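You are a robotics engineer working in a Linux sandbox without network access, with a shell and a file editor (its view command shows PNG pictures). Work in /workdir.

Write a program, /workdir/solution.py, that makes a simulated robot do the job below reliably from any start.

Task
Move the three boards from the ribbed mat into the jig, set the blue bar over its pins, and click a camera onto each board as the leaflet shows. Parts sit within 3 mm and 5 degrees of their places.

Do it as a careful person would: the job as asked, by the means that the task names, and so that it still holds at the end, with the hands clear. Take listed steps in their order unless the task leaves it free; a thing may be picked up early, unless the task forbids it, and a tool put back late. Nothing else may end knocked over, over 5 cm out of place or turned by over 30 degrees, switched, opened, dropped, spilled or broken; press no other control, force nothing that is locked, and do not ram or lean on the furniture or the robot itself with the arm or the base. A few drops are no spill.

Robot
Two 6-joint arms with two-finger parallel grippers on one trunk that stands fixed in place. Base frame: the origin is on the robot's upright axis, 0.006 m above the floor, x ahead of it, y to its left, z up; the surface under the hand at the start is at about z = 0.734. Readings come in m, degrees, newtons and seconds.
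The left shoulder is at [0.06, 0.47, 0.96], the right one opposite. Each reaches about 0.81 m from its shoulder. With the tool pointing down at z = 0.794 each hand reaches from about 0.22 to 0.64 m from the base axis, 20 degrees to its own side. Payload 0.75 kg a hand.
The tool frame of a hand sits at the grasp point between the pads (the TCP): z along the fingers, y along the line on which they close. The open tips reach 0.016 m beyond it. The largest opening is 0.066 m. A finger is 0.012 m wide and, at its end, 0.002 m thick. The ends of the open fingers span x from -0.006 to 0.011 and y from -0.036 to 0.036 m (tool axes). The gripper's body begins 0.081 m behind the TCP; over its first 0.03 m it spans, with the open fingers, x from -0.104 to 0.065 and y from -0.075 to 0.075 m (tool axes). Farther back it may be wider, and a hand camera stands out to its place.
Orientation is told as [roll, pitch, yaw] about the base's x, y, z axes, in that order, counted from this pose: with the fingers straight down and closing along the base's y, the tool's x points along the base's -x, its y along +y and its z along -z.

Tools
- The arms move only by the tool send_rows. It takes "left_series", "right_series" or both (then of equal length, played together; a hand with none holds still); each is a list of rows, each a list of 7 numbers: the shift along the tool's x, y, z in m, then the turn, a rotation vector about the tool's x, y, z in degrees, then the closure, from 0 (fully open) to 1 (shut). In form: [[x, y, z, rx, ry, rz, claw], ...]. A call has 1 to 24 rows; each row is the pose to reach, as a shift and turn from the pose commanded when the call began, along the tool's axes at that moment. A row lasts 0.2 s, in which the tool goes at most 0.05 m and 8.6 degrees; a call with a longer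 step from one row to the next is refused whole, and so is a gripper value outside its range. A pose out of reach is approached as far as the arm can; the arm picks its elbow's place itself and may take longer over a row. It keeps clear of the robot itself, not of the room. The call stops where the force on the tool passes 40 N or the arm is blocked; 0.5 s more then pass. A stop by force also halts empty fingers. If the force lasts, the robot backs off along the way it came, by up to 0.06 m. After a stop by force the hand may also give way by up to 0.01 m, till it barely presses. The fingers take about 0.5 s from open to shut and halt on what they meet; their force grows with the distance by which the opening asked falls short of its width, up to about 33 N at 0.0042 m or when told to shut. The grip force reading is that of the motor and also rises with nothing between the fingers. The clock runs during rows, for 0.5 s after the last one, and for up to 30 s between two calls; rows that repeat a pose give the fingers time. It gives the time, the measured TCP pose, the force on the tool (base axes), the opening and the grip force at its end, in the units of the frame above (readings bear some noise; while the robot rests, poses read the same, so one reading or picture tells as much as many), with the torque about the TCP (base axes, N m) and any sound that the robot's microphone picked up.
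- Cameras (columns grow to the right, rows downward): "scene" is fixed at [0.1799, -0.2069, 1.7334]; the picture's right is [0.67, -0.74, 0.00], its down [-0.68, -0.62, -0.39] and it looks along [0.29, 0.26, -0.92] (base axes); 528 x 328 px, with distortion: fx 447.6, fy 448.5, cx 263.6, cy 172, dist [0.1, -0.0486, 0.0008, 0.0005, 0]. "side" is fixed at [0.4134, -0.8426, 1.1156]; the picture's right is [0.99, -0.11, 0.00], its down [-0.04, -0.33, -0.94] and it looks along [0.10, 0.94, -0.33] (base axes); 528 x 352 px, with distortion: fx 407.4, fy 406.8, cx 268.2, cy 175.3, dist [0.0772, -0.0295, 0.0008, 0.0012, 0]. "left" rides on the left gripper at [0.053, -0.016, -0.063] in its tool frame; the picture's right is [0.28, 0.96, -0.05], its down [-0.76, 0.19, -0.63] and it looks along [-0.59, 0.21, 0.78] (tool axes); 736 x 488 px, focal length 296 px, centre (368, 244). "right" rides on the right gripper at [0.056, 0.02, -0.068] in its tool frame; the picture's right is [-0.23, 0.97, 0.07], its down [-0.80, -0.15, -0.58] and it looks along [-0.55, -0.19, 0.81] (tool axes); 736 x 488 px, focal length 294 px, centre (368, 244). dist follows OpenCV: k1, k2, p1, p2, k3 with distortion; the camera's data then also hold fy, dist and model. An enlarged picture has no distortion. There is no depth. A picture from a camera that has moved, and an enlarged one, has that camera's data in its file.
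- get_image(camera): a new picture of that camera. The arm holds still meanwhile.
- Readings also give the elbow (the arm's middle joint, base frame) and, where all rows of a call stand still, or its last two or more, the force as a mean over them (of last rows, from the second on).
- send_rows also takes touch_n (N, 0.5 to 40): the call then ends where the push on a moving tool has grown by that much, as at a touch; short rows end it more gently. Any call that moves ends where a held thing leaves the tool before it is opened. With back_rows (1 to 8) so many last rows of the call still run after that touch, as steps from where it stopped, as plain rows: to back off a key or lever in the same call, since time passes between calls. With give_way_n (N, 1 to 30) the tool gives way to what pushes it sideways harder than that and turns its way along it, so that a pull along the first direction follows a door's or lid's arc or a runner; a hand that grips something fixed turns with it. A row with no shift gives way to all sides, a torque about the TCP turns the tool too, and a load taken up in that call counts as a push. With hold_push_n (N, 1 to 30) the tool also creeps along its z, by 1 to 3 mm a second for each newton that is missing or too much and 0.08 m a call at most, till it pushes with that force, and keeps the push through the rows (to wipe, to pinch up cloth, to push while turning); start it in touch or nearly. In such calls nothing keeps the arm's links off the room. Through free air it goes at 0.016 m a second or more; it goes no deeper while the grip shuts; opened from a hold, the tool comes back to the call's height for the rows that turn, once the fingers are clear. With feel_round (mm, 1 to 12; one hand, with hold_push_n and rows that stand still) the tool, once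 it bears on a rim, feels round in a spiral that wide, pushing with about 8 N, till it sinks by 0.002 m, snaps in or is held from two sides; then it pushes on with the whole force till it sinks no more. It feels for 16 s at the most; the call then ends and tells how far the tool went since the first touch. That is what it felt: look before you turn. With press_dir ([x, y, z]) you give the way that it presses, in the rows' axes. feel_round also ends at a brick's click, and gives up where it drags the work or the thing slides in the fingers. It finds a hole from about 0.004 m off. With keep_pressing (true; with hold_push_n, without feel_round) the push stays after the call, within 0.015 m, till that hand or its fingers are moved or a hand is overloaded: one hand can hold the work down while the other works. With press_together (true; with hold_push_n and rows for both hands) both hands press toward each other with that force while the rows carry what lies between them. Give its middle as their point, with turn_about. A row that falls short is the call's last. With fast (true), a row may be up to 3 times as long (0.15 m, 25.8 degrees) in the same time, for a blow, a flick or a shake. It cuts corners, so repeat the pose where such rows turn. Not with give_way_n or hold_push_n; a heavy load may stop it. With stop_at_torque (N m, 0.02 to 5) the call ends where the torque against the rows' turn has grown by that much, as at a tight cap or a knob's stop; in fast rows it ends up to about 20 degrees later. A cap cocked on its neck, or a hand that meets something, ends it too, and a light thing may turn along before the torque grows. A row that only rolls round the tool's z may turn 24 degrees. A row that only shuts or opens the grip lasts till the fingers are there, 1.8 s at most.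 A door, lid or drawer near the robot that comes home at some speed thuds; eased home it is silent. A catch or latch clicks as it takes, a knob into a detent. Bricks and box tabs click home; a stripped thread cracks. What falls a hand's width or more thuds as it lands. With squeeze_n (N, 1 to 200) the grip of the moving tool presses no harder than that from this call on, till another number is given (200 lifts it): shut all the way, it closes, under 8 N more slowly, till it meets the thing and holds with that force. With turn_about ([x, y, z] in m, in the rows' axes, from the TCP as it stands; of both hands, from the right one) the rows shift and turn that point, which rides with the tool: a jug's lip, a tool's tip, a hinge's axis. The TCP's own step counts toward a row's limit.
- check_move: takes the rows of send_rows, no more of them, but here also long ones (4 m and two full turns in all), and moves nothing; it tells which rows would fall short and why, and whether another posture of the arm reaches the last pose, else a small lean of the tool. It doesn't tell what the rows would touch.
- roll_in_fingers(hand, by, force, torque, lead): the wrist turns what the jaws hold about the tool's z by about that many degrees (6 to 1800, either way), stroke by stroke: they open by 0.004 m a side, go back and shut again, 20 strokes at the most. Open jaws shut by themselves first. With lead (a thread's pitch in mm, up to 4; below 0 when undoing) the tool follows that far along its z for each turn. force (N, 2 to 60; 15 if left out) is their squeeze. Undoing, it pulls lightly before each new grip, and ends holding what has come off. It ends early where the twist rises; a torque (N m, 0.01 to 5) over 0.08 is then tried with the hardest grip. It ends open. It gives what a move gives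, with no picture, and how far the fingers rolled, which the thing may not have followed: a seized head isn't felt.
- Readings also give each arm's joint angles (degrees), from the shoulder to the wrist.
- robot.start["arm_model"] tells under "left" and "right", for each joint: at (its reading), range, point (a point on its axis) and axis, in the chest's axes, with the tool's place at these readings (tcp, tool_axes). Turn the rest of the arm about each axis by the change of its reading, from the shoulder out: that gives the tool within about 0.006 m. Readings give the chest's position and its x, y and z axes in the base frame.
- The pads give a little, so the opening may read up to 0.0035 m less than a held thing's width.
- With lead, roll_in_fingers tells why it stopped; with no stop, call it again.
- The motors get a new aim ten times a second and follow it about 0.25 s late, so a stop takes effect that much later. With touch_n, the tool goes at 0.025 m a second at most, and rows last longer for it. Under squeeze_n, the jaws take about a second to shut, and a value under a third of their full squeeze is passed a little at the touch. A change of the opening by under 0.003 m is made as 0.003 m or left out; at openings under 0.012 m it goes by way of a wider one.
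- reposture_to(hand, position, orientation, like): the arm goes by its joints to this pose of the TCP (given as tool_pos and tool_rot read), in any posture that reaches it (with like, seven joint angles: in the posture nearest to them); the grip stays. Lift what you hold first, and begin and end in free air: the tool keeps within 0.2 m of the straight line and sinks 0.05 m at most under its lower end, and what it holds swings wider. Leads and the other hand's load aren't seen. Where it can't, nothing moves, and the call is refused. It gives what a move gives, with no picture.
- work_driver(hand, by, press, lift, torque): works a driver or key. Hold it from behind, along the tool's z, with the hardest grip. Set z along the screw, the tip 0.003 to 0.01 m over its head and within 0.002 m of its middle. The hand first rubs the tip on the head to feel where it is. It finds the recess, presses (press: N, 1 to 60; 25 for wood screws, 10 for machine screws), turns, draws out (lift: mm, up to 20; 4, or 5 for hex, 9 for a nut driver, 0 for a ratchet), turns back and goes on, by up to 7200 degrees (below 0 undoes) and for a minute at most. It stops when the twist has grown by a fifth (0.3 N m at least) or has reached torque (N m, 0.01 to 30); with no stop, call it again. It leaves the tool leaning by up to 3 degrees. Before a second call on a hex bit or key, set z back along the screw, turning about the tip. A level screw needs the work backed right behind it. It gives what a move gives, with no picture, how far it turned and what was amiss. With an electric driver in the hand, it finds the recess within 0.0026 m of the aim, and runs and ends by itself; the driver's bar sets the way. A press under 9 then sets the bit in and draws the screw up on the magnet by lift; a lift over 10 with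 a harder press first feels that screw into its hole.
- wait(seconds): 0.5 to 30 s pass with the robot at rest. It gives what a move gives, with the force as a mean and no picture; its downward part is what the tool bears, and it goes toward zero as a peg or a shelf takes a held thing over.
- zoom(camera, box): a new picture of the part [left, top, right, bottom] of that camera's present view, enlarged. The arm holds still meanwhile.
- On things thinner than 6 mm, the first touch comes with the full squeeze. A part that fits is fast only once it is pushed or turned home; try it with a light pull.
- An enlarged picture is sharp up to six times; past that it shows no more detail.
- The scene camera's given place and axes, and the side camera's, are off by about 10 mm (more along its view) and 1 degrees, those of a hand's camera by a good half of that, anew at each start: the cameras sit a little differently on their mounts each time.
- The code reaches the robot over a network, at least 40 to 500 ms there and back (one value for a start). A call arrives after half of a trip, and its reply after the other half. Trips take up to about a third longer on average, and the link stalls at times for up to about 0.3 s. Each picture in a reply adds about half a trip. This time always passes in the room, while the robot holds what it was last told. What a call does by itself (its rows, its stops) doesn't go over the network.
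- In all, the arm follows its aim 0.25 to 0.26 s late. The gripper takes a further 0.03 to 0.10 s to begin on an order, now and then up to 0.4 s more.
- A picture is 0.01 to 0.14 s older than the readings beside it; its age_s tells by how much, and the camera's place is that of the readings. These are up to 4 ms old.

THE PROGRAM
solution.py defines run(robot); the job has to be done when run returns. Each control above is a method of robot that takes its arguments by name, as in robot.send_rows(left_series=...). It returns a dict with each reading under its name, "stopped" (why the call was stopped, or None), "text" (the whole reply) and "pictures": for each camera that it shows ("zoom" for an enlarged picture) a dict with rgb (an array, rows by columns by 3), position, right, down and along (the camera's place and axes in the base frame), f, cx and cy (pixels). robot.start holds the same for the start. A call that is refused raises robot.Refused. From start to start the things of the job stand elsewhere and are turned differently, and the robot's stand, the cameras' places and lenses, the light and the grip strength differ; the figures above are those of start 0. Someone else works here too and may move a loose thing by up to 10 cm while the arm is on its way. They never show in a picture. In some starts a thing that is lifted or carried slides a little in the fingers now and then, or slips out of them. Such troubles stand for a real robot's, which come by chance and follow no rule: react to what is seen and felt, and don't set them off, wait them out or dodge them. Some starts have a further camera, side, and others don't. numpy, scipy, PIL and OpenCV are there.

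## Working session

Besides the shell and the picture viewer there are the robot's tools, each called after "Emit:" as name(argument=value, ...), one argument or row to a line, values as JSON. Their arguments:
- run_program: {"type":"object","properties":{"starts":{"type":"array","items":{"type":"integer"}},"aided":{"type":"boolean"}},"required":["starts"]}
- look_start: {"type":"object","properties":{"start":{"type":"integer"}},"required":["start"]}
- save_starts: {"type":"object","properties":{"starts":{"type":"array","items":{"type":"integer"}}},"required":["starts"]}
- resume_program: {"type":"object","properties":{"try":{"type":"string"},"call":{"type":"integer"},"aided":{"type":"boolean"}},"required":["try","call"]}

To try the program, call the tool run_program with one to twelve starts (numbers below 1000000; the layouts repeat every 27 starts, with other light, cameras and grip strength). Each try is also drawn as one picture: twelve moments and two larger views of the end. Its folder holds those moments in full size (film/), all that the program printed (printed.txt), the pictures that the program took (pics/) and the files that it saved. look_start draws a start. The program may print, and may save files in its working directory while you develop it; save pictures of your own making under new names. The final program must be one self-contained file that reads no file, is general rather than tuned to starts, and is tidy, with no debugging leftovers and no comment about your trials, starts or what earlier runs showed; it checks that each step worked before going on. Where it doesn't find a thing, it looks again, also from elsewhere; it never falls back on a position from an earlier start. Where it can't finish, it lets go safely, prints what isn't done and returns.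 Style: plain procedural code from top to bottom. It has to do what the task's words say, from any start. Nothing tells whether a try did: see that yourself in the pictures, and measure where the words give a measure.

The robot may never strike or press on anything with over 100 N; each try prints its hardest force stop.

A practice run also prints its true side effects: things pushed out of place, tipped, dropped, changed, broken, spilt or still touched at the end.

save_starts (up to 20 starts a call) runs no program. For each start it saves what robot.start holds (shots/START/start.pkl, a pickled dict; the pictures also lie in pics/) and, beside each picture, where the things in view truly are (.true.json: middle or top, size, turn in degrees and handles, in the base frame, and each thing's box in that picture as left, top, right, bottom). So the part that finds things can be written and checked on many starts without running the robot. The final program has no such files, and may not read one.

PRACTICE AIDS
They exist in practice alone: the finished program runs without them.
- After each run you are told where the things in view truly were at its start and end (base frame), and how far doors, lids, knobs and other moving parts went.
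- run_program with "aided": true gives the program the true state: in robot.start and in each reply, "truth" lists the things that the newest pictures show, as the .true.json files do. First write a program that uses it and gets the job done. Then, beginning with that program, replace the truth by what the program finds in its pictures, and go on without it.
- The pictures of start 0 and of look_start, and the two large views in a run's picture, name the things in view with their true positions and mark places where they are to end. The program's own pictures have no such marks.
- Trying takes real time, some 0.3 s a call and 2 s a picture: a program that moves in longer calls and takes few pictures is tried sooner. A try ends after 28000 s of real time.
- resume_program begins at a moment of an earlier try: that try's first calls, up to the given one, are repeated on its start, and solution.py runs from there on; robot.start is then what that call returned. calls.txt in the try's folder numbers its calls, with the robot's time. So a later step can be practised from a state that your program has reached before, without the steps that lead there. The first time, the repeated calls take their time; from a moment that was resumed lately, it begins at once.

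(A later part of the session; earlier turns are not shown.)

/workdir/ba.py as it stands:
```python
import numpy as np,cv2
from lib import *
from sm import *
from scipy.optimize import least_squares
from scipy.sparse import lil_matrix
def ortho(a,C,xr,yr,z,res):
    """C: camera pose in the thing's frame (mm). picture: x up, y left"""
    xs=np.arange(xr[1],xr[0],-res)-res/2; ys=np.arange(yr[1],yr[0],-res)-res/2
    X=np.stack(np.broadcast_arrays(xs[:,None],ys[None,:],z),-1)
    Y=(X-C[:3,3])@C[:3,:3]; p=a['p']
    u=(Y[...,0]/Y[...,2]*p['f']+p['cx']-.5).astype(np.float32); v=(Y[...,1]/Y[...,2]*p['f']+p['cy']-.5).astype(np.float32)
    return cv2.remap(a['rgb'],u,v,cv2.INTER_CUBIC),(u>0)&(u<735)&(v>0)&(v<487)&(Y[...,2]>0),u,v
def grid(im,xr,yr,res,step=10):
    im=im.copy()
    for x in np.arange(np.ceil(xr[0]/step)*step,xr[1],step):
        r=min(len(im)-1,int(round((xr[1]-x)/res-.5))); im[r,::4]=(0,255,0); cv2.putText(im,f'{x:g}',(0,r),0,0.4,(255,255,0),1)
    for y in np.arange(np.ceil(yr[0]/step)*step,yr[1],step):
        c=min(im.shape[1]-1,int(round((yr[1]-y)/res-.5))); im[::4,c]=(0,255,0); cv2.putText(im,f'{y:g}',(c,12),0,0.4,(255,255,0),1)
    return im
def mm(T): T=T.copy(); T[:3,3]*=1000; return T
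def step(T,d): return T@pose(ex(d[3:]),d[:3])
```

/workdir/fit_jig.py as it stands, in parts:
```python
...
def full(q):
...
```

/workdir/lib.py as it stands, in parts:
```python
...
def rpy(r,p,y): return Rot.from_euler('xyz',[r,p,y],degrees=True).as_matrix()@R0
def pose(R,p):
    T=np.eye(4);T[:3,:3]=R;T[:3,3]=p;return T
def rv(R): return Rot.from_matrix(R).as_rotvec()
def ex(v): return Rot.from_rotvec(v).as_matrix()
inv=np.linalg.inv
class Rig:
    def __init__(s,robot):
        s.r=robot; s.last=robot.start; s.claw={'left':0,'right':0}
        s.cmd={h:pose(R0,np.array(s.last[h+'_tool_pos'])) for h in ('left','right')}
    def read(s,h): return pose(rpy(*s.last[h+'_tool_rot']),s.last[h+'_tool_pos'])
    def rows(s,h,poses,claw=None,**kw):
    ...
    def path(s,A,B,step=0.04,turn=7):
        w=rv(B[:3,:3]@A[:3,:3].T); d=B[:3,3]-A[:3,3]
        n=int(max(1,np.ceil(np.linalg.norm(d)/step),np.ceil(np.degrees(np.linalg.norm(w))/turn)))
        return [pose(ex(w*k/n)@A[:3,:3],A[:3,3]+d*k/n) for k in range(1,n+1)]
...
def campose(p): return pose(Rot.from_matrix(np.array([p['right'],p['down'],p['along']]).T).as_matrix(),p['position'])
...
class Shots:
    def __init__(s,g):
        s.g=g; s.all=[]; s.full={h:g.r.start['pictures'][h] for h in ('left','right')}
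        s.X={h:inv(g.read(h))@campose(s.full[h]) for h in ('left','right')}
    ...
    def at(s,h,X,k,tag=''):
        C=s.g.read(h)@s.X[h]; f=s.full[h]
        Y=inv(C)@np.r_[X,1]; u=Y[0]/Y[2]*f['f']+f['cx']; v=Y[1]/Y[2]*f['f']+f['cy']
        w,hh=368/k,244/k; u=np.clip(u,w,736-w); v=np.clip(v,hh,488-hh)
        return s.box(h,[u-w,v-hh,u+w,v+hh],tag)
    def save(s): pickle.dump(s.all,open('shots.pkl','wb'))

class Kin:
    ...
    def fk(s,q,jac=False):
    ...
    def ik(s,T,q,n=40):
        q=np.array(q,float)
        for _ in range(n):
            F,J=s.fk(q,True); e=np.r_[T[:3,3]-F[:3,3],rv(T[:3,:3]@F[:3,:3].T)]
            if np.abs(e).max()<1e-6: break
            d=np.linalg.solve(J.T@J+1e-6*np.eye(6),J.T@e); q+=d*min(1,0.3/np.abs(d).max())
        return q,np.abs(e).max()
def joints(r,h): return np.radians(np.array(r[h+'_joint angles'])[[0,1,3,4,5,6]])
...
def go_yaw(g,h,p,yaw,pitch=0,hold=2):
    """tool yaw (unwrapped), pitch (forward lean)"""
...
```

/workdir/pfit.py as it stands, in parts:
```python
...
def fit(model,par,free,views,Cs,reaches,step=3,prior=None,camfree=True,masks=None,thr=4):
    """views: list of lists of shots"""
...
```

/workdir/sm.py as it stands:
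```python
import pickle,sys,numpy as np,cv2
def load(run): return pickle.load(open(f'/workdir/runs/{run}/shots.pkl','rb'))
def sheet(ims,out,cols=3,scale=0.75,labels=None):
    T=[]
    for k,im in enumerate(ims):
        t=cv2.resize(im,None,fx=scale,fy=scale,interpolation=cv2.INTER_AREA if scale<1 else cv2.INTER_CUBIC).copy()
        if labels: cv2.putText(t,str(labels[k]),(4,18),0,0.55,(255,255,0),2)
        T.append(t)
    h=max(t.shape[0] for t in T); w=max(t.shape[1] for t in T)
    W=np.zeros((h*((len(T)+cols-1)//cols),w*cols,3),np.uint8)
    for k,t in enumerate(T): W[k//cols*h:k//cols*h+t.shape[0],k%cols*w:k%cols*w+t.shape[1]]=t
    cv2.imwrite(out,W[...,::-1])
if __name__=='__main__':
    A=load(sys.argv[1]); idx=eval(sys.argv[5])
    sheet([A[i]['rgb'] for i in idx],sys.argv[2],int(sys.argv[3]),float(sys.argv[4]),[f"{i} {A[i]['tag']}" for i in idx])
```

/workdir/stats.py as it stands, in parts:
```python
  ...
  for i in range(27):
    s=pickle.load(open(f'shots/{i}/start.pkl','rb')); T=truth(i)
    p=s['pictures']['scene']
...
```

```bash
cd /workdir && cat > fit_fing.py <<'E'
from ba import *
A=load('006_start10')
def Xof(r,h,p): return mm(inv(pose(rpy(*r[h+'_tool_rot']),r[h+'_tool_pos']))@campose(p))
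groups=[]
for h,idx in (('left',[0,1,2,3,4,5,6]),('right',[9,10,11,12,13,14,15])):
    groups.append((Xof(A[idx[0]]['read'],h,A[idx[0]]['p']),[(A[i]['p'],A[i]['rgb'],A[i]['read'][h+'_width']*1000) for i in idx]))
for i in list(range(30))+[54,55,1000,1001]:
    s=pickle.load(open(f'shots/{i}/start.pkl','rb'))
    for h in ('left','right'): groups.append((Xof(s,h,s['pictures'][h]),[(s['pictures'][h],s['pictures'][h]['rgb'],s[h+'_width']*1000)]))
groups=[(X,[(p,cv2.GaussianBlur(im.astype(np.float32).mean(2),(0,0),.7),w) for p,im,w in g]) for X,g in groups]
q=dict(xa=5,xb=-5,zb=16,dy=0,t=1.5,bx=-.1,by=0.03,cx=.3,cy=.35)
def edges(q,w):
    P=[];T=[]
    for s in (1,-1):
        a=np.array([q['xa'],q['dy'],16]);b=np.array([q['xb'],q['dy'],q['zb']]);c=a+[0,q['t'],0]
        for p0,p1,n in ((c+LC*np.array([q['cx'],q['cy'],-1]),c,30),(c,a,3),(a,b,14),(b,b+LB*np.array([q['bx'],q['by'],-1]),30)):
            t=(np.arange(n)+1)/(n+1); p=(p0+(p1-p0)*t[:,None]+[0,w/2,0])*[1,s,1]
            P.append(p); T.append(np.tile((p1-p0)*[1,s,1]*s/np.linalg.norm(p1-p0),(n,1)))
    return np.vstack(P),np.vstack(T)
LC,LB=25,40
def pr(p,C,P):
    Y=(P-C[:3,3])@C[:3,:3]; return Y[:,:2]/Y[:,2:]*p['f']+[p['cx'],p['cy']]
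def search(p,im,C,P,T,reach):
    u=pr(p,C,P); t=pr(p,C,P+.1*T)-u; t/=np.linalg.norm(t,axis=1)[:,None]; n=np.c_[-t[:,1],t[:,0]]
    R=int(max(3,reach*p['f']/90)); s=np.arange(-R,R+1)
    Q=(u[:,None]+s[None,:,None]*n[:,None]-.5).astype(np.float32); V=cv2.remap(im,Q[...,0],Q[...,1],1,borderMode=cv2.BORDER_REPLICATE)
    G=SG*(V[:,2:]-V[:,:-2])/2; Gs=G/(np.minimum(V[:,2:],V[:,:-2])+10); k=np.clip(Gs.argmax(1),2,2*R-4); r=np.arange(len(P))
    k=k+np.array([G[r,k+j] for j in (-1,0,1)]).argmax(0)-1
    g0,g1,g2=G[r,k-1],G[r,k],G[r,k+1]; d=s[1:-1][k]+np.clip(0.5*(g0-g2)/np.minimum(g0-2*g1+g2,-1e-6),-1,1)
    ok=(g1>8)&(u>4).all(1)&(u<[732,484]).all(1)
    return ok,u+d[:,None]*n,n
import sys
SG=1
p,im,w=groups[1][1][0]; P,T=edges(q,w); SG=1; a=search(p,im,groups[1][0],P,T,6)[0].sum(); SG=-1; b=search(p,im,groups[1][0],P,T,6)[0].sum(); SG=1 if a>b else -1; print('sign',SG,a,b)
Cs=[g[0] for g in groups]; keys=list(q)
for it,reach in enumerate([10,10,8,6,5,4,3,3,2,2,1.5,1,1,.7,.7,.5,.5,.5]):
    obs=[[search(p,im,C,*edges(q,w),reach) for p,im,w in g[1]] for g,C in zip(groups,Cs)]
    for _ in range(2):
        N=len(keys)+6*len(groups); H=np.zeros((N,N)); G=np.zeros(N); al=[]
        for v,(g,C) in enumerate(zip(groups,Cs)):
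            def res(q,C): return np.concatenate([((pr(p,C,edges(q,w)[0])-m)*n).sum(1)[ok] for (p,im,w),(ok,m,n) in zip(g[1],obs[v])])
            sc=np.concatenate([np.full(ok.sum(),max(.3,reach*p['f']/90/5)) for (p,im,w),(ok,m,n) in zip(g[1],obs[v])])
            r=res(q,C); J=np.array([(res({**q,k:q[k]+1e-4},C)-r)/1e-4 for k in keys]+[(res(q,step(C,np.eye(6)[j]*1e-5))-r)/1e-5 for j in range(6)]).T
            W=1/(1+(r/sc)**2)**2/sc**2/4; ix=np.r_[:len(keys),len(keys)+6*v:len(keys)+6*v+6]
            H[np.ix_(ix,ix)]+=J.T@(J*W[:,None]); G[ix]+=J.T@(W*r); al.append(r)
            D=inv(g[0])@C; e=np.r_[D[:3,3],rv(D[:3,:3])]; pw=np.array([1/9]*3+[1/.008**2]*3); H[ix[-6:],ix[-6:]]+=pw; G[ix[-6:]]+=pw*e
        H[np.arange(len(keys)),np.arange(len(keys))]+=1 if it>1 else np.array([1e9]*5+[1]*4)
        d=-np.linalg.solve(H,G)
        for j,k in enumerate(keys): q[k]+=d[j]
        Cs=[step(C,d[len(keys)+6*v:len(keys)+6*v+6]) for v,C in enumerate(Cs)]
    print(reach,len(np.concatenate(al)),np.median(abs(np.concatenate(al))).round(2),{k:round(float(x),3) for k,x in q.items()})
E=np.array([np.r_[(inv(g[0])@C)[:3,3],np.degrees(rv((inv(g[0])@C)[:3,:3]))] for g,C in zip(groups,Cs)]); print(E.mean(0).round(2),E.std(0).round(2),abs(E).max(0).round(2)); print(E[:2].round(2))
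E=np.array([C[:3,3] for C in Cs]); print(E[::2].min(0),E[::2].max(0),E[1::2].min(0),E[1::2].max(0))
ims=[]
for v,k in [(1,0),(1,1),(1,2),(1,5),(1,6),(0,6)]:
    p,im,w=groups[v][1][k]; im=np.repeat(im[...,None],3,2).astype(np.uint8)
    for x,y in pr(p,Cs[v],edges(q,w)[0]): cv2.circle(im,(int(x*8-4),int(y*8-4)),12,(0,255,0),-1,16,3)
    ims.append(im)
sheet(ims,'v/a.png',3,.72)
E
python3 fit_fing.py
```

```text
sign 1 147 0
10 11292 4.88 {'xa': 5.0, 'xb': -5.0, 'zb': 16.0, 'dy': 0.0, 't': 1.5, 'bx': -0.286, 'by': 0.082, 'cx': 0.228, 'cy': 0.465}
10 11434 1.15 {'xa': 5.0, 'xb': -5.0, 'zb': 16.0, 'dy': 0.0, 't': 1.5, 'bx': -0.347, 'by': 0.098, 'cx': 0.211, 'cy': 0.451}
8 11217 0.63 {'xa': 7.026, 'xb': -3.105, 'zb': 16.442, 'dy': -0.041, 't': 1.572, 'bx': -0.356, 'by': 0.098, 'cx': 0.194, 'cy': 0.456}
6 10914 0.45 {'xa': 7.251, 'xb': -2.849, 'zb': 16.503, 'dy': -0.037, 't': 1.508, 'bx': -0.358, 'by': 0.098, 'cx': 0.192, 'cy': 0.459}
5 10691 0.33 {'xa': 7.296, 'xb': -2.804, 'zb': 16.476, 'dy': -0.029, 't': 1.516, 'bx': -0.358, 'by': 0.098, 'cx': 0.194, 'cy': 0.457}
4 10513 0.26 {'xa': 7.271, 'xb': -2.814, 'zb': 16.396, 'dy': -0.01, 't': 1.533, 'bx': -0.358, 'by': 0.098, 'cx': 0.195, 'cy': 0.454}
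3 10268 0.2 {'xa': 7.226, 'xb': -2.838, 'zb': 16.298, 'dy': 0.015, 't': 1.552, 'bx': -0.358, 'by': 0.098, 'cx': 0.196, 'cy': 0.451}
3 10287 0.19 {'xa': 7.217, 'xb': -2.839, 'zb': 16.288, 'dy': 0.017, 't': 1.558, 'bx': -0.358, 'by': 0.098, 'cx': 0.196, 'cy': 0.45}
2 9941 0.15 {'xa': 7.145, 'xb': -2.879, 'zb': 16.195, 'dy': 0.04, 't': 1.578, 'bx': -0.357, 'by': 0.098, 'cx': 0.197, 'cy': 0.448}
2 9945 0.14 {'xa': 7.13, 'xb': -2.886, 'zb': 16.182, 'dy': 0.044, 't': 1.579, 'bx': -0.356, 'by': 0.098, 'cx': 0.197, 'cy': 0.447}
1.5 9815 0.12 {'xa': 7.1, 'xb': -2.899, 'zb': 16.127, 'dy': 0.052, 't': 1.586, 'bx': -0.356, 'by': 0.097, 'cx': 0.198, 'cy': 0.446}
1 9631 0.11 {'xa': 7.077, 'xb': -2.909, 'zb': 16.072, 'dy': 0.054, 't': 1.592, 'bx': -0.355, 'by': 0.097, 'cx': 0.198, 'cy': 0.445}
1 9632 0.11 {'xa': 7.069, 'xb': -2.916, 'zb': 16.062, 'dy': 0.055, 't': 1.591, 'bx': -0.355, 'by': 0.097, 'cx': 0.199, 'cy': 0.444}
0.7 9633 0.1 {'xa': 7.058, 'xb': -2.922, 'zb': 16.038, 'dy': 0.057, 't': 1.594, 'bx': -0.354, 'by': 0.097, 'cx': 0.199, 'cy': 0.444}
0.7 9624 0.1 {'xa': 7.052, 'xb': -2.928, 'zb': 16.03, 'dy': 0.056, 't': 1.596, 'bx': -0.354, 'by': 0.096, 'cx': 0.199, 'cy': 0.443}
0.5 9628 0.09 {'xa': 7.044, 'xb': -2.934, 'zb': 16.012, 'dy': 0.058, 't': 1.601, 'bx': -0.353, 'by': 0.096, 'cx': 0.2, 'cy': 0.442}
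0.5 9634 0.09 {'xa': 7.04, 'xb': -2.938, 'zb': 16.004, 'dy': 0.058, 't': 1.602, 'bx': -0.353, 'by': 0.096, 'cx': 0.2, 'cy': 0.442}
0.5 9633 0.09 {'xa': 7.041, 'xb': -2.938, 'zb': 16.0, 'dy': 0.058, 't': 1.602, 'bx': -0.353, 'by': 0.096, 'cx': 0.2, 'cy': 0.441}
[ 0.4   0.43 -0.6  -0.02  0.01 -0.02] [2.79 2.88 3.41 0.19 0.25 0.3 ] [6.44 8.08 9.85 0.54 0.61 0.8 ]
[[ 6.44  1.25 -3.23  0.43 -0.07  0.33]
 [-1.31 -1.01  4.45 -0.23 -0.22 -0.21]]
[ 41.81265568 -20.26683074 -77.49373426] [ 54.62046976  -2.53537005 -57.3889978 ] [ 40.66793676   4.44628245 -73.17542158] [ 61.61205917  21.67769684 -58.81452547]
```

View /workdir/v/a.png

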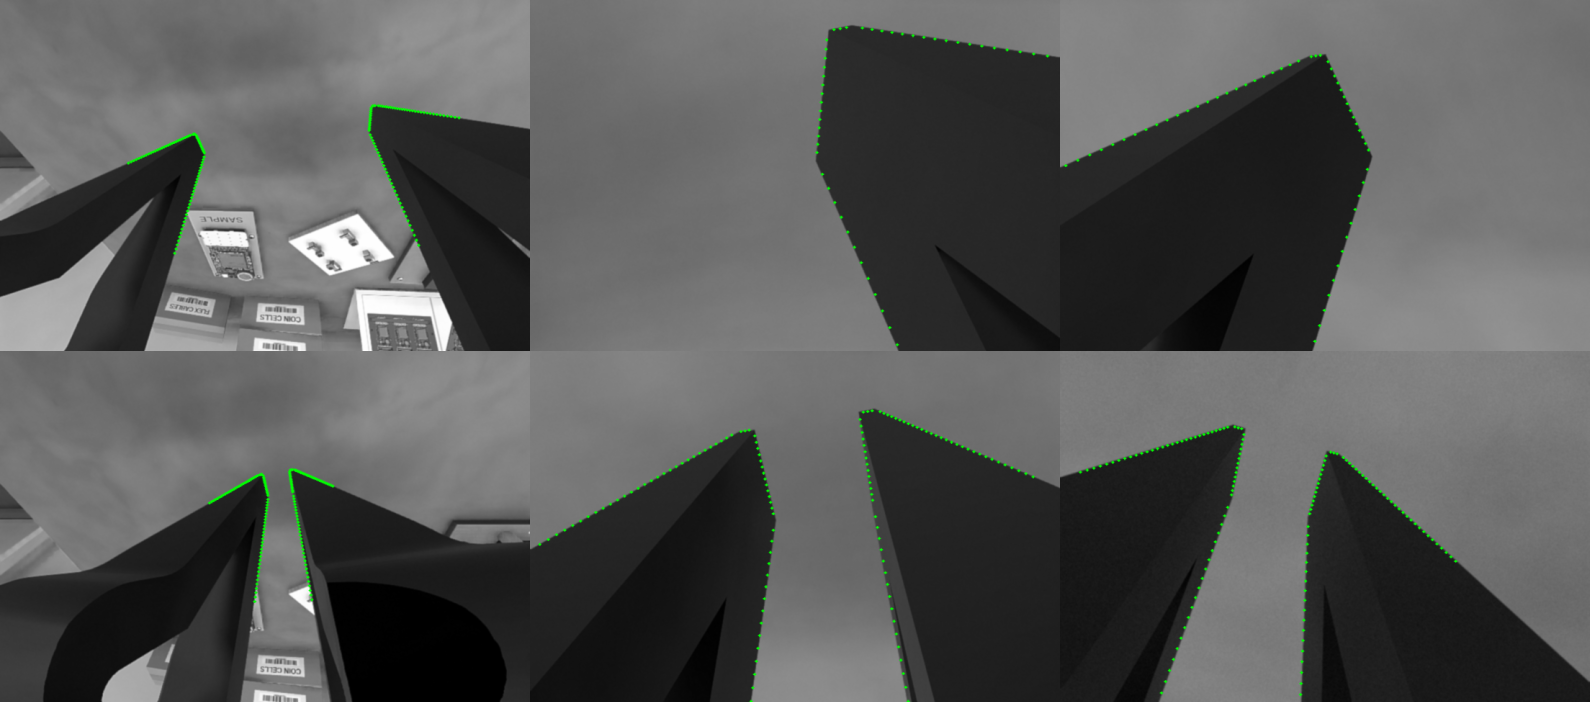

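```bash
cd /workdir
cat > solution.py <<'E'
import sys,os; sys.path.insert(0,'/workdir')
from lib import *
def run(robot):
    g=Rig(robot); S=Shots(g); h='right'
    K=Kin(robot.start['arm_model'][h])
    go_yaw(g,'left',[0.3,0.3,0.95],0)
    go_yaw(g,h,[0.45,-0.55,0.9],0)
    Sm=np.array([0.574,-0.638,0.752])
    go_yaw(g,h,Sm+[0.0,0.0,0.05],-8,15,hold=3)
    T0=g.cmd[h].copy(); q0,e=K.ik(T0,joints(g.last,h)); print(np.degrees(q0),e,g.last[h+'_joint angles'])
    amp=np.radians([1,1,1,3,3,3]); log=[]
    seq=list(range(0,11))+list(range(9,-11,-1))+list(range(-9,1))
    for k in seq:
        q=q0+amp*k/10*[1,1,-1,1,-1,1]
        r=g.rows(h,[K.fk(q)]); S.at(h,Sm+[-.02,0,0],2.5,'d'); S.all[-1]['q']=q
    for dq in ([1,1,1,3,3,3],[-1,-1,-1,-3,-3,-3],[.5,.5,.5,1.5,1.5,1.5],[0]*6):
        q=q0+np.radians(dq); P=g.path(g.cmd[h],K.fk(q))
        r=g.rows(h,P); log.append((q,{k:v for k,v in r.items() if k!='pictures'}))
        for t in (.5,.5,1,2,5):
            r=robot.wait(seconds=t); log.append((q,{k:v for k,v in r.items() if k!='pictures'}))
    S.save(); pickle.dump(log,open('log.pkl','wb')); print(r['text'])
E
```

```text
(no output)
```

Emit:
run_program(
  starts=[10],
)

```text
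start 10: the program ran to its end; ended at 135 s after 109 calls; force stops 0; side effects: none; picture: runs/010_start10/film.png
truly, at the start (base frame, m): terminal board middle [0.471, 0.2, 0.758], turned 89.0 degrees; terminal board middle [0.457, 0.1, 0.758], turned 87.0 degrees; terminal board middle [0.474, -0.005, 0.758], turned 106.0 degrees; hold-down bar middle [0.243, -0.226, 0.747], turned -107.0 degrees; scanner camera module middle [0.499, -0.463, 0.755], turned -61.0 degrees; scanner camera module middle [0.519, -0.505, 0.755], turned -63.0 degrees; scanner camera module middle [0.546, -0.438, 0.755], turned 112.0 degrees; scanner camera module middle [0.562, -0.485, 0.755], turned 118.0 degrees; third receipt printer middle [0.382, -0.03, 0.762], turned to -12.9 degrees (shut 0.0, open 40.0); second receipt printer middle [0.361, 0.106, 0.762], turned to -12.9 degrees (shut 0.0, open 40.0); first receipt printer middle [0.375, 0.203, 0.762], turned to -12.9 degrees (shut 0.0, open 40.0); ribbed foam mat middle [0.501, 0.104, 0.745], turned -86.0 degrees; module rest middle [0.532, -0.472, 0.746], turned -65.0 degrees
truly, at the end (base frame, m): terminal board middle [0.471, 0.2, 0.758], turned 89.0 degrees; terminal board middle [0.457, 0.1, 0.758], turned 87.0 degrees; terminal board middle [0.474, -0.005, 0.758], turned 106.0 degrees; hold-down bar middle [0.243, -0.226, 0.747], turned -107.0 degrees; scanner camera module middle [0.499, -0.463, 0.755], turned -61.0 degrees; scanner camera module middle [0.519, -0.505, 0.755], turned -63.0 degrees; scanner camera module middle [0.546, -0.438, 0.755], turned 112.0 degrees; scanner camera module middle [0.562, -0.485, 0.755], turned 118.0 degrees; module rest middle [0.532, -0.472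, 0.746], turned -65.0 degrees; carton of aerial films middle [0.742, -0.602, 0.821], turned -104.0 degrees; carton of coin cells middle [0.743, -0.598, 0.766], turned -99.0 degrees; carton of flex cables middle [0.695, -0.771, 0.766], turned -115.0 degrees; carton of sim holders middle [0.742, -0.606, 0.876], turned -109.0 degrees; first receipt printer middle [0.375, 0.203, 0.762], turned to -12.9 degrees (shut 0.0, open 40.0); second receipt printer middle [0.361, 0.106, 0.762], turned to -12.9 degrees (shut 0.0, open 40.0); ribbed foam mat middle [0.501, 0.104, 0.745], turned -86.0 degrees
truly, parts that move: third receipt printer turns from 0 (shut) to 40 (open) degrees: -12.9 at the start, -12.9 to -12.9 on the way, -12.9 at the end; second receipt printer turns from 0 (shut) to 40 (open) degrees: -12.9 at the start, -12.9 to -12.9 on the way, -12.9 at the end; first receipt printer turns from 0 (shut) to 40 (open) degrees: -12.9 at the start, -12.9 to -12.9 on the way, -12.9 at the end
[-19.15566018  39.27463992  82.88336818   4.18050981  43.23533777
 -13.879583  ] 1.1730375448770758e-08 [-18.8, 39.2, 0.0, 83.8, 4.1, 43.8, -13.6]
time: 134.8
left_tool_pos: [0.3033, 0.2986, 0.9562]
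left_tool_rot: [0.8, 0.8, -0.4]
left_contact_force: [2.2, -1.7, -0.2]
left_mean force: [1.96, -1.94, 0.19]
left_moment: [-0.02, 0.05, 0.03]
left_width: 0.066
left_grasp_force: 0.0
left_joint angles: [35.3, -7.1, 0.0, 118.4, -0.2, 69.8, 35.0]
left_elbow: [0.078, 0.4569, 1.265]
right_tool_pos: [0.5689, -0.6328, 0.7961]
right_tool_rot: [0.4, -13.0, -7.9]
right_contact_force: [-2.3, 0.0, 0.0]
right_mean force: [-1.82, 0.69, 0.16]
right_moment: [0.03, 0.04, 0.0]
right_width: 0.066
right_grasp_force: 0.1
right_joint angles: [-18.8, 39.8, 0.0, 82.8, 4.1, 44.8, -13.6]
right_elbow: [0.2849, -0.547, 1.152]
chest position: [0.0, 0.0001, 0.9598]
chest axes: [[1.0, 0.0, 0.0], [0.0, 1.0, 0.0], [0.0, 0.0, 1.0]]
```

```bash
cd /workdir && cat > t.py <<'E'
from ba import *
import fit_board as fb, pfit
A=load('010_start10'); s=pickle.load(open('shots/10/start.pkl','rb')); h='right'; K=Kin(s['arm_model'][h])
print(s['arm_model'][h])
X=np.mean([inv(pose(rpy(*a['read'][h+'_tool_rot']),a['read'][h+'_tool_pos']))@campose(a['p']) for a in A],0); X[:3,:3]=Rot.from_matrix(X[:3,:3]).as_matrix()
np.set_printoptions(suppress=True,precision=2,linewidth=200)
q0=A[0]['q']
par,Call=pickle.load(open('board1.pkl','rb'))
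# sample pose from first picture by sift
ref=cv2.imread('board_ref.png',0); xr,yr,res=(-65,65),(-35,35),0.12; sift=cv2.SIFT_create(contrastThreshold=0.02); k0,d0=sift.detectAndCompute(ref,None)
S=pose(ex([0,0,np.radians(-10)]),[530,-626,751.]); a=A[0]; C=inv(S)@mm(campose(a['p'])); xr2,yr2=(-65,85),(-60,60); Xs=[];N=[]
im,ok,u,w=ortho(a,C,xr2,yr2,0,res); k,d=sift.detectAndCompute(cv2.cvtColor(im,cv2.COLOR_RGB2GRAY),ok.astype(np.uint8))
for m in cv2.BFMatcher().knnMatch(d,d0,k=2):
    if m[0].distance<0.8*m[1].distance:
        x,y=k[m[0].queryIdx].pt; Y=(np.array([xr2[1]-(y+.5)*res,yr2[1]-(x+.5)*res,0])-C[:3,3])@C[:3,:3]; N.append(Y[:2]/Y[2])
        x,y=k0[m[0].trainIdx].pt; Xs.append([xr[1]-(y+.5)*res,yr[1]-(x+.5)*res,0])
ok,r,t,inl=cv2.solvePnPRansac(np.array(Xs),np.array(N),np.eye(3),None,reprojectionError=0.002,iterationsCount=3000,flags=cv2.SOLVEPNP_IPPE)
r,t=cv2.solvePnPRefineLM(np.array(Xs)[inl[:,0]],np.array(N)[inl[:,0]],np.eye(3),None,r,t); print(len(inl))
C=inv(pose(ex(r.ravel()),t.ravel())); S=mm(campose(a['p']))@inv(C)
import io,contextlib
out=[];S0=None
for a in A:
    q,_=K.ik(campose(a['p'])@inv(X),q0)
    C=inv(S)@mm(campose(a['p']))
    with contextlib.redirect_stdout(io.StringIO()): _,(C,)=pfit.fit(fb.board,par,[],[[a]],[C],[1,.8,.6,.5,.4,.3,.3],step=.7)
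    S=mm(campose(a['p']))@inv(C)
    if S0 is None: S0=S
    Tt=S0@C; Tt[:3,3]/=1000; qt,_=K.ik(Tt@inv(X),q0)
    print(np.degrees(a['q']-q0),np.degrees(q-q0),np.degrees(qt-q),(S[:3,3]-S0[:3,3]),a['read'][h+'_contact_force'])
for q,r in pickle.load(open('runs/010_start10/log.pkl','rb')):
    qq,_=K.ik(pose(rpy(*r[h+'_tool_rot']),r[h+'_tool_pos']),q0); print(r['time'],np.degrees(q-q0),np.degrees(qq-q),r[h+'_tool_pos'],r[h+'_contact_force'])
E
python3 t.py
```

```text
{'at': [26.96, -2.71, 0.0, 98.61, 0.0, 85.28, 26.8], 'range': [[-175.0, 175.0], [-104.0, 70.0], [0.0, 0.0], [2.0, 178.0], [-175.0, 175.0], [-105.0, 126.0], [-175.0, 175.0]], 'point': [[0.06, -0.47, -0.048], [0.06, -0.47, 0.0], [0.06, -0.47, 0.0], [0.1004, -0.4495, 0.3025], [0.2777, -0.3593, 0.2819], [0.3663, -0.3142, 0.2717], [0.3644, -0.3152, 0.1669]], 'axis': [[0.0, 0.0, 1.0], [-0.4534, 0.8913, 0.0], [0.0, 0.0, 0.0], [-0.4534, 0.8913, 0.0], [0.8866, 0.451, -0.1027], [-0.4534, 0.8913, -0.0001], [-0.0183, -0.0094, -0.9998]], 'slides': [False, False, False, False, False, False, False], 'tcp': [0.3628, -0.3161, 0.072], 'tool_axes': [[-0.9998, -0.0019, 0.0175], [-0.002, 1.0, -0.0093], [-0.0175, -0.0094, -0.9998]]}
13
[0. 0. 0. 0. 0. 0.] [ 0.38 -0.03  0.96 -0.04  0.53  0.31] [-0. -0.  0.  0.  0. -0.] [0. 0. 0.] [-3.5, 0.0, 0.7]
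[ 0.1  0.1 -0.1  0.3 -0.3  0.3] [ 0.38  0.42  0.03 -0.06  0.89  0.55] [-0.09 -0.58  1.26  0.45 -1.58 -0.18] [-0.53 -0.21  0.15] [-4.4, 1.0, 0.3]
[ 0.2  0.2 -0.2  0.6 -0.6  0.6] [ 0.36  0.37  0.06  0.14 -0.03  0.61] [-0.22 -0.45  1.16  0.79 -1.57 -0.25] [-0.72 -0.19  0.81] [0.0, 0.5, 0.6]
[ 0.3  0.3 -0.3  0.9 -0.9  0.9] [0.35 0.41 0.05 0.41 0.38 0.87] [-0.29 -0.31  0.82  1.03 -1.08 -0.78] [-0.6  -0.26  0.59] [-3.5, 1.4, 0.0]
[ 0.4  0.4 -0.4  1.2 -1.2  1.2] [ 0.38  0.47 -0.03  0.9  -0.31  1.25] [-0.13 -0.99  2.23  0.71 -2.86 -0.14] [-0.89 -0.21  0.51] [-2.1, 1.1, 1.2]
[ 0.5  0.5 -0.5  1.5 -1.5  1.5] [ 0.46  0.51 -0.05  1.38 -0.47  1.58] [ 0.04 -1.51  3.21  0.3  -4.04  0.5 ] [-1.01 -0.24 -0.1 ] [-3.0, 0.7, 1.1]
[ 0.6  0.6 -0.6  1.8 -1.8  1.8] [ 0.58  0.78 -0.54  1.38 -0.42  1.79] [ 0.16 -2.09  4.55  0.13 -5.84  0.53] [-1.66 -0.03  0.2 ] [-4.0, 0.2, 1.5]
[ 0.7  0.7 -0.7  2.1 -2.1  2.1] [ 0.57  1.05 -0.79  1.82 -0.52  1.97] [ 0.43 -2.8   5.97 -0.56 -7.63  1.28] [-1.77  0.01 -0.33] [-2.3, 0.8, 0.2]
[ 0.8  0.8 -0.8  2.4 -2.4  2.4] [ 0.65  1.06 -0.72  1.83 -1.16  2.45] [ 0.2  -2.55  5.63  0.42 -7.3  -0.1 ] [-2.19 -0.12  0.4 ] [-2.3, -0.1, 0.9]
[ 0.9  0.9 -0.9  2.7 -2.7  2.7] [ 0.81  1.11 -1.    2.18 -1.18  2.93] [-0.68 -2.25  4.9   3.89 -5.92 -4.15] [-2.24 -1.02  0.34] [-4.2, 0.2, 0.1]
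[ 1.  1. -1.  3. -3.  3.] [ 0.84  1.16 -1.05  2.57 -1.33  3.22] [-1.24 -2.36  5.19  6.45 -5.96 -7.24] [-2.64 -1.66  0.53] [-3.5, 1.4, 1.4]
[ 0.9  0.9 -0.9  2.7 -2.7  2.7] [ 0.84  1.15 -1.05  2.37 -1.41  3.17] [-1.17 -2.33  5.18  6.16 -6.05 -6.86] [-2.69 -1.57  0.72] [-2.3, 1.3, 1.0]
[ 0.8  0.8 -0.8  2.4 -2.4  2.4] [ 0.85  1.12 -0.95  2.24 -1.28  3.19] [-1.48 -2.57  5.91  7.78 -6.94 -8.92] [-3.26 -1.6   1.4 ] [-1.0, 1.0, 0.2]
[ 0.7  0.7 -0.7  2.1 -2.1  2.1] [ 0.86  1.1  -0.97  1.93 -1.04  2.27] [ -1.74  -2.37   5.77   8.74  -6.84 -10.1 ] [-3.71 -1.65  2.42] [0.4, -1.1, 0.9]
[ 0.6  0.6 -0.6  1.8 -1.8  1.8] [ 0.85  1.12 -0.81  1.43 -0.88  2.29] [ -1.96  -1.81   4.7    9.08  -5.5  -10.6 ] [-3.6  -1.88  2.87] [1.6, -0.5, -0.7]
[ 0.5  0.5 -0.5  1.5 -1.5  1.5] [ 0.83  1.15 -0.67  1.45 -0.81  1.93] [ -2.12  -1.48   4.01   9.43  -4.55 -11.12] [-3.53 -2.16  2.92] [1.8, -0.6, -0.6]
[ 0.4  0.4 -0.4  1.2 -1.2  1.2] [ 0.82  1.13 -0.39  1.45 -0.56  1.36] [ -2.15  -1.64   4.37   9.57  -5.02 -11.34] [-3.56 -2.04  2.84] [0.5, -0.3, -0.2]
[ 0.3  0.3 -0.3  0.9 -0.9  0.9] [ 0.71  1.18 -0.29  0.93  0.    1.39] [ -2.16  -0.73   2.73   8.89  -3.35 -10.93] [-3.78 -1.68  4.08] [1.7, -0.3, -0.5]
[ 0.2  0.2 -0.2  0.6 -0.6  0.6] [ 0.68  1.13 -0.24  0.55  0.39  1.14] [ -2.32   0.07   1.25   8.85  -1.69 -10.99] [-3.98 -1.64  4.94] [0.0, -0.2, -1.3]
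[ 0.1  0.1 -0.1  0.3 -0.3  0.3] [ 0.66  1.15 -0.23  0.13  0.82  0.79] [ -2.36   0.78  -0.12   8.49  -0.19 -10.77] [-4.02 -1.48  5.44] [1.0, 0.1, -1.4]
[0. 0. 0. 0. 0. 0.] [ 0.37  1.15 -0.22  0.15  0.91  0.31] [ -2.38   1.11  -0.77   8.38   0.58 -10.65] [-3.82 -1.58  5.41] [0.6, -0.7, -1.4]
[-0.1 -0.1  0.1 -0.3  0.3 -0.3] [ 0.37  1.1  -0.15 -0.27  1.42  0.04] [ -2.45   1.27  -0.98   8.48   0.71 -11.06] [-4.1  -1.49  5.81] [1.9, 0.2, -1.9]
[-0.2 -0.2  0.2 -0.6  0.6 -0.6] [ 0.27  1.13 -0.16 -0.88  2.   -0.32] [ -2.5    1.4   -1.26   8.43   0.99 -11.41] [-3.96 -1.39  5.7 ] [2.0, -0.5, -0.3]
[-0.3 -0.3  0.3 -0.9  0.9 -0.9] [ 0.25  1.16 -0.1  -1.23  1.87 -0.35] [ -2.41   1.68  -1.91   8.03   1.72 -11.11] [-3.76 -1.31  5.56] [2.6, 0.0, -1.7]
[-0.4 -0.4  0.4 -1.2  1.2 -1.2] [ 0.14  1.15 -0.   -1.25  2.13 -0.48] [-2.18  1.95 -2.44  7.15  2.2  -9.9 ] [-3.7  -1.2   5.71] [4.0, -0.2, -1.8]
[-0.5 -0.5  0.5 -1.5  1.5 -1.5] [-0.08  0.77  0.66 -1.37  2.6  -1.23] [-2.12  1.94 -2.41  6.76  2.09 -9.62] [-3.66 -1.04  5.65] [3.2, -1.0, -1.5]
[-0.6 -0.6  0.6 -1.8  1.8 -1.8] [-0.16  0.73  0.67 -1.72  2.8  -1.76] [-1.91  1.77 -2.16  6.1   1.71 -8.24] [-3.57 -1.07  5.35] [1.7, -0.6, -1.2]
[-0.7 -0.7  0.7 -2.1  2.1 -2.1] [-0.24  0.58  0.84 -1.98  2.79 -1.78] [-2.02  1.75 -2.13  6.41  1.66 -8.85] [-3.64 -0.99  5.16] [3.4, -1.9, -0.8]
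[-0.8 -0.8  0.8 -2.4  2.4 -2.4] [-0.41  0.61  0.93 -2.29  3.23 -2.35] [-2.24  1.74 -1.84  7.08  1.1  -9.8 ] [-4.22 -0.87  5.91] [2.4, -1.0, -1.8]
[-0.9 -0.9  0.9 -2.7  2.7 -2.7] [-0.45  0.6   0.92 -2.75  3.55 -2.38] [-2.16  1.92 -2.17  6.74  1.37 -9.18] [-4.24 -0.91  6.16] [1.8, -1.2, -1.7]
[-1. -1.  1. -3.  3. -3.] [-0.55  0.42  1.03 -3.08  3.6  -2.38] [-2.14  2.17 -2.68  6.6   1.95 -9.1 ] [-4.14 -0.96  6.1 ] [3.8, -1.5, -0.8]
[-0.9 -0.9  0.9 -2.7  2.7 -2.7] [-0.54  0.44  0.99 -3.17  3.8  -2.38] [-2.34  1.75 -1.8   7.21  0.92 -9.74] [-4.24 -0.91  5.97] [0.3, -1.2, -1.3]
[-0.8 -0.8  0.8 -2.4  2.4 -2.4] [-0.54  0.41  1.04 -2.72  3.46 -2.39] [ -2.38   2.07  -2.4    7.36   1.63 -10.03] [-4.43 -0.97  6.24] [2.4, -0.7, -1.3]
[-0.7 -0.7  0.7 -2.1  2.1 -2.1] [-0.53  0.44  0.98 -2.32  3.12 -2.34] [ -2.39   2.07  -2.25   7.59   1.38 -10.37] [-4.81 -0.92  6.8 ] [0.6, -0.9, -0.9]
[-0.6 -0.6  0.6 -1.8  1.8 -1.8] [-0.51  0.45  0.97 -1.94  2.92 -1.89] [ -2.66   1.73  -1.38   8.6    0.38 -11.5 ] [-5.15 -0.92  7.12] [-1.2, -0.3, -0.9]
[-0.5 -0.5  0.5 -1.5  1.5 -1.5] [-0.53  0.42  0.73 -1.58  2.72 -1.79] [ -2.71   1.32  -0.47   9.02  -0.69 -11.79] [-5.44 -0.77  7.15] [-0.8, -0.3, -0.4]
[-0.4 -0.4  0.4 -1.2  1.2 -1.2] [-0.54  0.43  0.67 -1.25  2.14 -1.62] [ -2.58   1.32  -0.55   8.8   -0.56 -11.56] [-5.44 -0.77  7.  ] [-0.1, -0.5, -0.6]
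[-0.3 -0.3  0.3 -0.9  0.9 -0.9] [-0.51  0.44  0.45 -1.16  2.35 -1.14] [ -2.53   0.94   0.21   8.78  -1.49 -11.28] [-5.71 -0.75  6.81] [-1.3, 0.0, -0.2]
[-0.2 -0.2  0.2 -0.6  0.6 -0.6] [-0.31  0.42  0.49 -0.87  1.44 -0.63] [ -2.77   0.21   1.56  10.09  -2.84 -12.31] [-5.8  -0.85  5.9 ] [0.0, 0.0, 0.0]
[-0.1 -0.1  0.1 -0.3  0.3 -0.3] [-0.06  0.45  0.42 -0.8   1.36  0.05] [ -2.69  -0.57   2.99  10.21  -4.43 -12.37] [-5.69 -0.83  5.15] [-2.6, 1.0, -0.3]
[0. 0. 0. 0. 0. 0.] [-0.09  0.41  0.22 -0.31  1.26 -0.  ] [ -2.8   -1.93   5.76  11.61  -7.62 -13.29] [-6.02 -0.98  4.18] [-1.9, 0.1, -0.6]
77.0 [1. 1. 1. 3. 3. 3.] [ 0.08 -0.21 -0.03 -0.66  0.64  0.17] [0.5597, -0.6157, 0.7876] [-0.1, -0.7, 1.0]
78.3 [1. 1. 1. 3. 3. 3.] [ 0.13 -0.2   0.   -0.72  0.68  0.35] [0.5594, -0.6153, 0.7873] [-0.8, -0.4, 0.7]
79.7 [1. 1. 1. 3. 3. 3.] [ 0.13 -0.2   0.   -0.72  0.68  0.35] [0.5594, -0.6153, 0.7873] [0.8, -0.5, 0.9]
81.5 [1. 1. 1. 3. 3. 3.] [ 0.13 -0.2   0.   -0.72  0.68  0.35] [0.5594, -0.6153, 0.7873] [0.6, 0.1, 0.5]
84.4 [1. 1. 1. 3. 3. 3.] [ 0.09 -0.19 -0.01 -0.57  0.7   0.21] [0.5594, -0.6153, 0.7873] [0.4, -0.6, 1.2]
90.2 [1. 1. 1. 3. 3. 3.] [ 0.09 -0.19 -0.01 -0.57  0.7   0.21] [0.5594, -0.6153, 0.7873] [0.7, -0.7, 0.0]
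91.7 [-1. -1. -1. -3. -3. -3.] [0.3  1.55 0.38 0.39 1.39 0.04] [0.5768, -0.6528, 0.8013] [-0.6, -0.1, -2.5]
93.1 [-1. -1. -1. -3. -3. -3.] [ 0.25  1.53  0.29 -0.2   1.24 -0.03] [0.5772, -0.6549, 0.8021] [-0.2, -0.1, -1.1]
94.5 [-1. -1. -1. -3. -3. -3.] [ 0.25  1.53  0.29 -0.2   1.24 -0.03] [0.5772, -0.6549, 0.8021] [0.1, -0.1, -1.5]
96.4 [-1. -1. -1. -3. -3. -3.] [ 0.25  1.53  0.29 -0.2   1.24 -0.03] [0.5772, -0.6549, 0.8021] [-0.5, -1.0, -2.3]
99.3 [-1. -1. -1. -3. -3. -3.] [ 0.25  1.53  0.29 -0.2   1.24 -0.03] [0.5772, -0.6549, 0.8021] [0.0, -0.2, -0.9]
105.2 [-1. -1. -1. -3. -3. -3.] [ 0.25  1.52  0.29 -0.2   1.26 -0.03] [0.5772, -0.6549, 0.8022] [0.3, 0.1, -0.9]
106.6 [0.5 0.5 0.5 1.5 1.5 1.5] [ 0.03  0.05 -0.37 -0.37  1.03 -0.03] [0.5663, -0.6267, 0.7944] [0.6, -0.7, 0.9]
108.0 [0.5 0.5 0.5 1.5 1.5 1.5] [ 0.01  0.   -0.3  -0.27  1.42  0.09] [0.5648, -0.626, 0.7942] [-1.9, 0.5, 0.2]
109.4 [0.5 0.5 0.5 1.5 1.5 1.5] [ 0.01  0.   -0.3  -0.27  1.42  0.09] [0.5648, -0.626, 0.7942] [-1.1, 0.5, 0.5]
111.3 [0.5 0.5 0.5 1.5 1.5 1.5] [ 0.01  0.   -0.3  -0.27  1.42  0.09] [0.5648, -0.626, 0.7942] [-0.6, 0.9, 0.9]
114.2 [0.5 0.5 0.5 1.5 1.5 1.5] [ 0.01  0.   -0.3  -0.27  1.42  0.09] [0.5648, -0.626, 0.7942] [-2.0, 0.4, 1.3]
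120.1 [0.5 0.5 0.5 1.5 1.5 1.5] [ 0.01  0.02 -0.29 -0.27  1.41  0.09] [0.5648, -0.626, 0.7941] [-2.2, 0.0, 0.3]
121.3 [0. 0. 0. 0. 0. 0.] [ 0.33  0.51 -0.05  0.05  1.7   0.28] [0.5686, -0.6324, 0.7961] [-2.5, 1.3, 0.0]
122.8 [0. 0. 0. 0. 0. 0.] [ 0.36  0.51 -0.04 -0.17  1.55  0.36] [0.5689, -0.6328, 0.7961] [-1.3, -0.2, 0.5]
124.1 [0. 0. 0. 0. 0. 0.] [ 0.36  0.51 -0.04 -0.17  1.55  0.36] [0.5689, -0.6328, 0.7961] [-1.5, 0.2, 1.0]
126.0 [0. 0. 0. 0. 0. 0.] [ 0.36  0.51 -0.04 -0.17  1.55  0.36] [0.5689, -0.6328, 0.7961] [-1.9, 0.4, 0.2]
128.9 [0. 0. 0. 0. 0. 0.] [ 0.36  0.51 -0.04 -0.17  1.55  0.36] [0.5689, -0.6328, 0.7961] [-1.8, 1.0, 0.3]
134.8 [0. 0. 0. 0. 0. 0.] [ 0.36  0.51 -0.04 -0.17  1.55  0.36] [0.5689, -0.6328, 0.7961] [-2.3, 0.0, 0.0]
```

```bash
cd /workdir && cat > t2.py <<'E'
from ba import *
im=cv2.imread('board_ref.png')[...,::-1].copy()
im=grid(im,(-65,65),(-35,35),0.12,5)
A=load('007_start10')
cv2.imwrite('v/a.png',cv2.resize(np.rot90(im,-1)[...,::-1],None,fx=1.5,fy=1.5))
B=load('008_start10')
sheet([a['rgb'] for a in (A[78],A[79],A[81],B[53],B[55],B[57],B[59],B[45],B[48])],'v/b.png',3,.72)
A=load('010_start10');h='right'
X=np.array([inv(pose(rpy(*a['read'][h+'_tool_rot']),a['read'][h+'_tool_pos']))@campose(a['p']) for a in A])
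print((X[:,:3,3]*1000).std(0),np.degrees([rv(inv(X[0])[:3,:3]@x[:3,:3]) for x in X]).std(0))
for a in A[:12]: print(a['read'][h+'_joint angles'],a['read'][h+'_tool_pos'],a['p']['position'],a['p'].get('age_s'))
E
python3 t2.py
```

```text
[0.31817749 0.22101281 0.17779947] [0.0942075  0.06035864 0.08334866]
[-18.8, 39.2, 0.0, 83.8, 4.1, 43.8, -13.6] [0.5675, -0.6321, 0.7969] [ 0.5131 -0.6119  0.8488] 0.019
[-18.8, 39.6, 0.0, 83.1, 4.1, 44.0, -13.4] [0.5705, -0.6332, 0.7973] [ 0.5162 -0.6127  0.849 ] 0.026
[-18.8, 39.6, 0.0, 83.0, 4.3, 43.3, -13.3] [0.5735, -0.634, 0.798] [ 0.5184 -0.6132  0.8491] 0.023
[-18.8, 39.7, 0.0, 82.9, 4.6, 43.6, -13.0] [0.5729, -0.6329, 0.7977] [ 0.5177 -0.6122  0.849 ] 0.047
[-18.8, 39.7, 0.0, 82.9, 5.1, 43.0, -12.7] [0.5752, -0.6324, 0.7982] [ 0.5202 -0.6114  0.8488] 0.018
[-18.7, 39.8, 0.0, 82.8, 5.5, 42.8, -12.3] [0.5766, -0.6314, 0.7981] [ 0.5213 -0.6097  0.8487] 0.045
[-18.6, 40.0, 0.0, 82.4, 5.6, 42.8, -12.1] [0.5792, -0.631, 0.7979] [ 0.5235 -0.6092  0.8485] 0.039
[-18.6, 40.3, 0.0, 82.1, 6.0, 42.7, -11.9] [0.5805, -0.6302, 0.7969] [ 0.5249 -0.6086  0.8474] 0.023
[-18.5, 40.3, 0.0, 82.1, 6.0, 42.2, -11.4] [0.5824, -0.63, 0.7976] [ 0.5264 -0.6081  0.847 ] 0.017
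[-18.4, 40.4, 0.0, 81.9, 6.3, 42.1, -11.0] [0.5844, -0.6285, 0.7981] [ 0.5286 -0.6062  0.8479] 0.015
[-18.3, 40.4, 0.0, 81.9, 6.7, 41.9, -10.6] [0.5858, -0.6275, 0.7984] [ 0.5296 -0.6052  0.8478] 0.042
[-18.3, 40.4, 0.0, 81.9, 6.7, 41.6, -10.7] [0.5866, -0.6282, 0.7987] [ 0.5296 -0.6057  0.8478] 0.029
```

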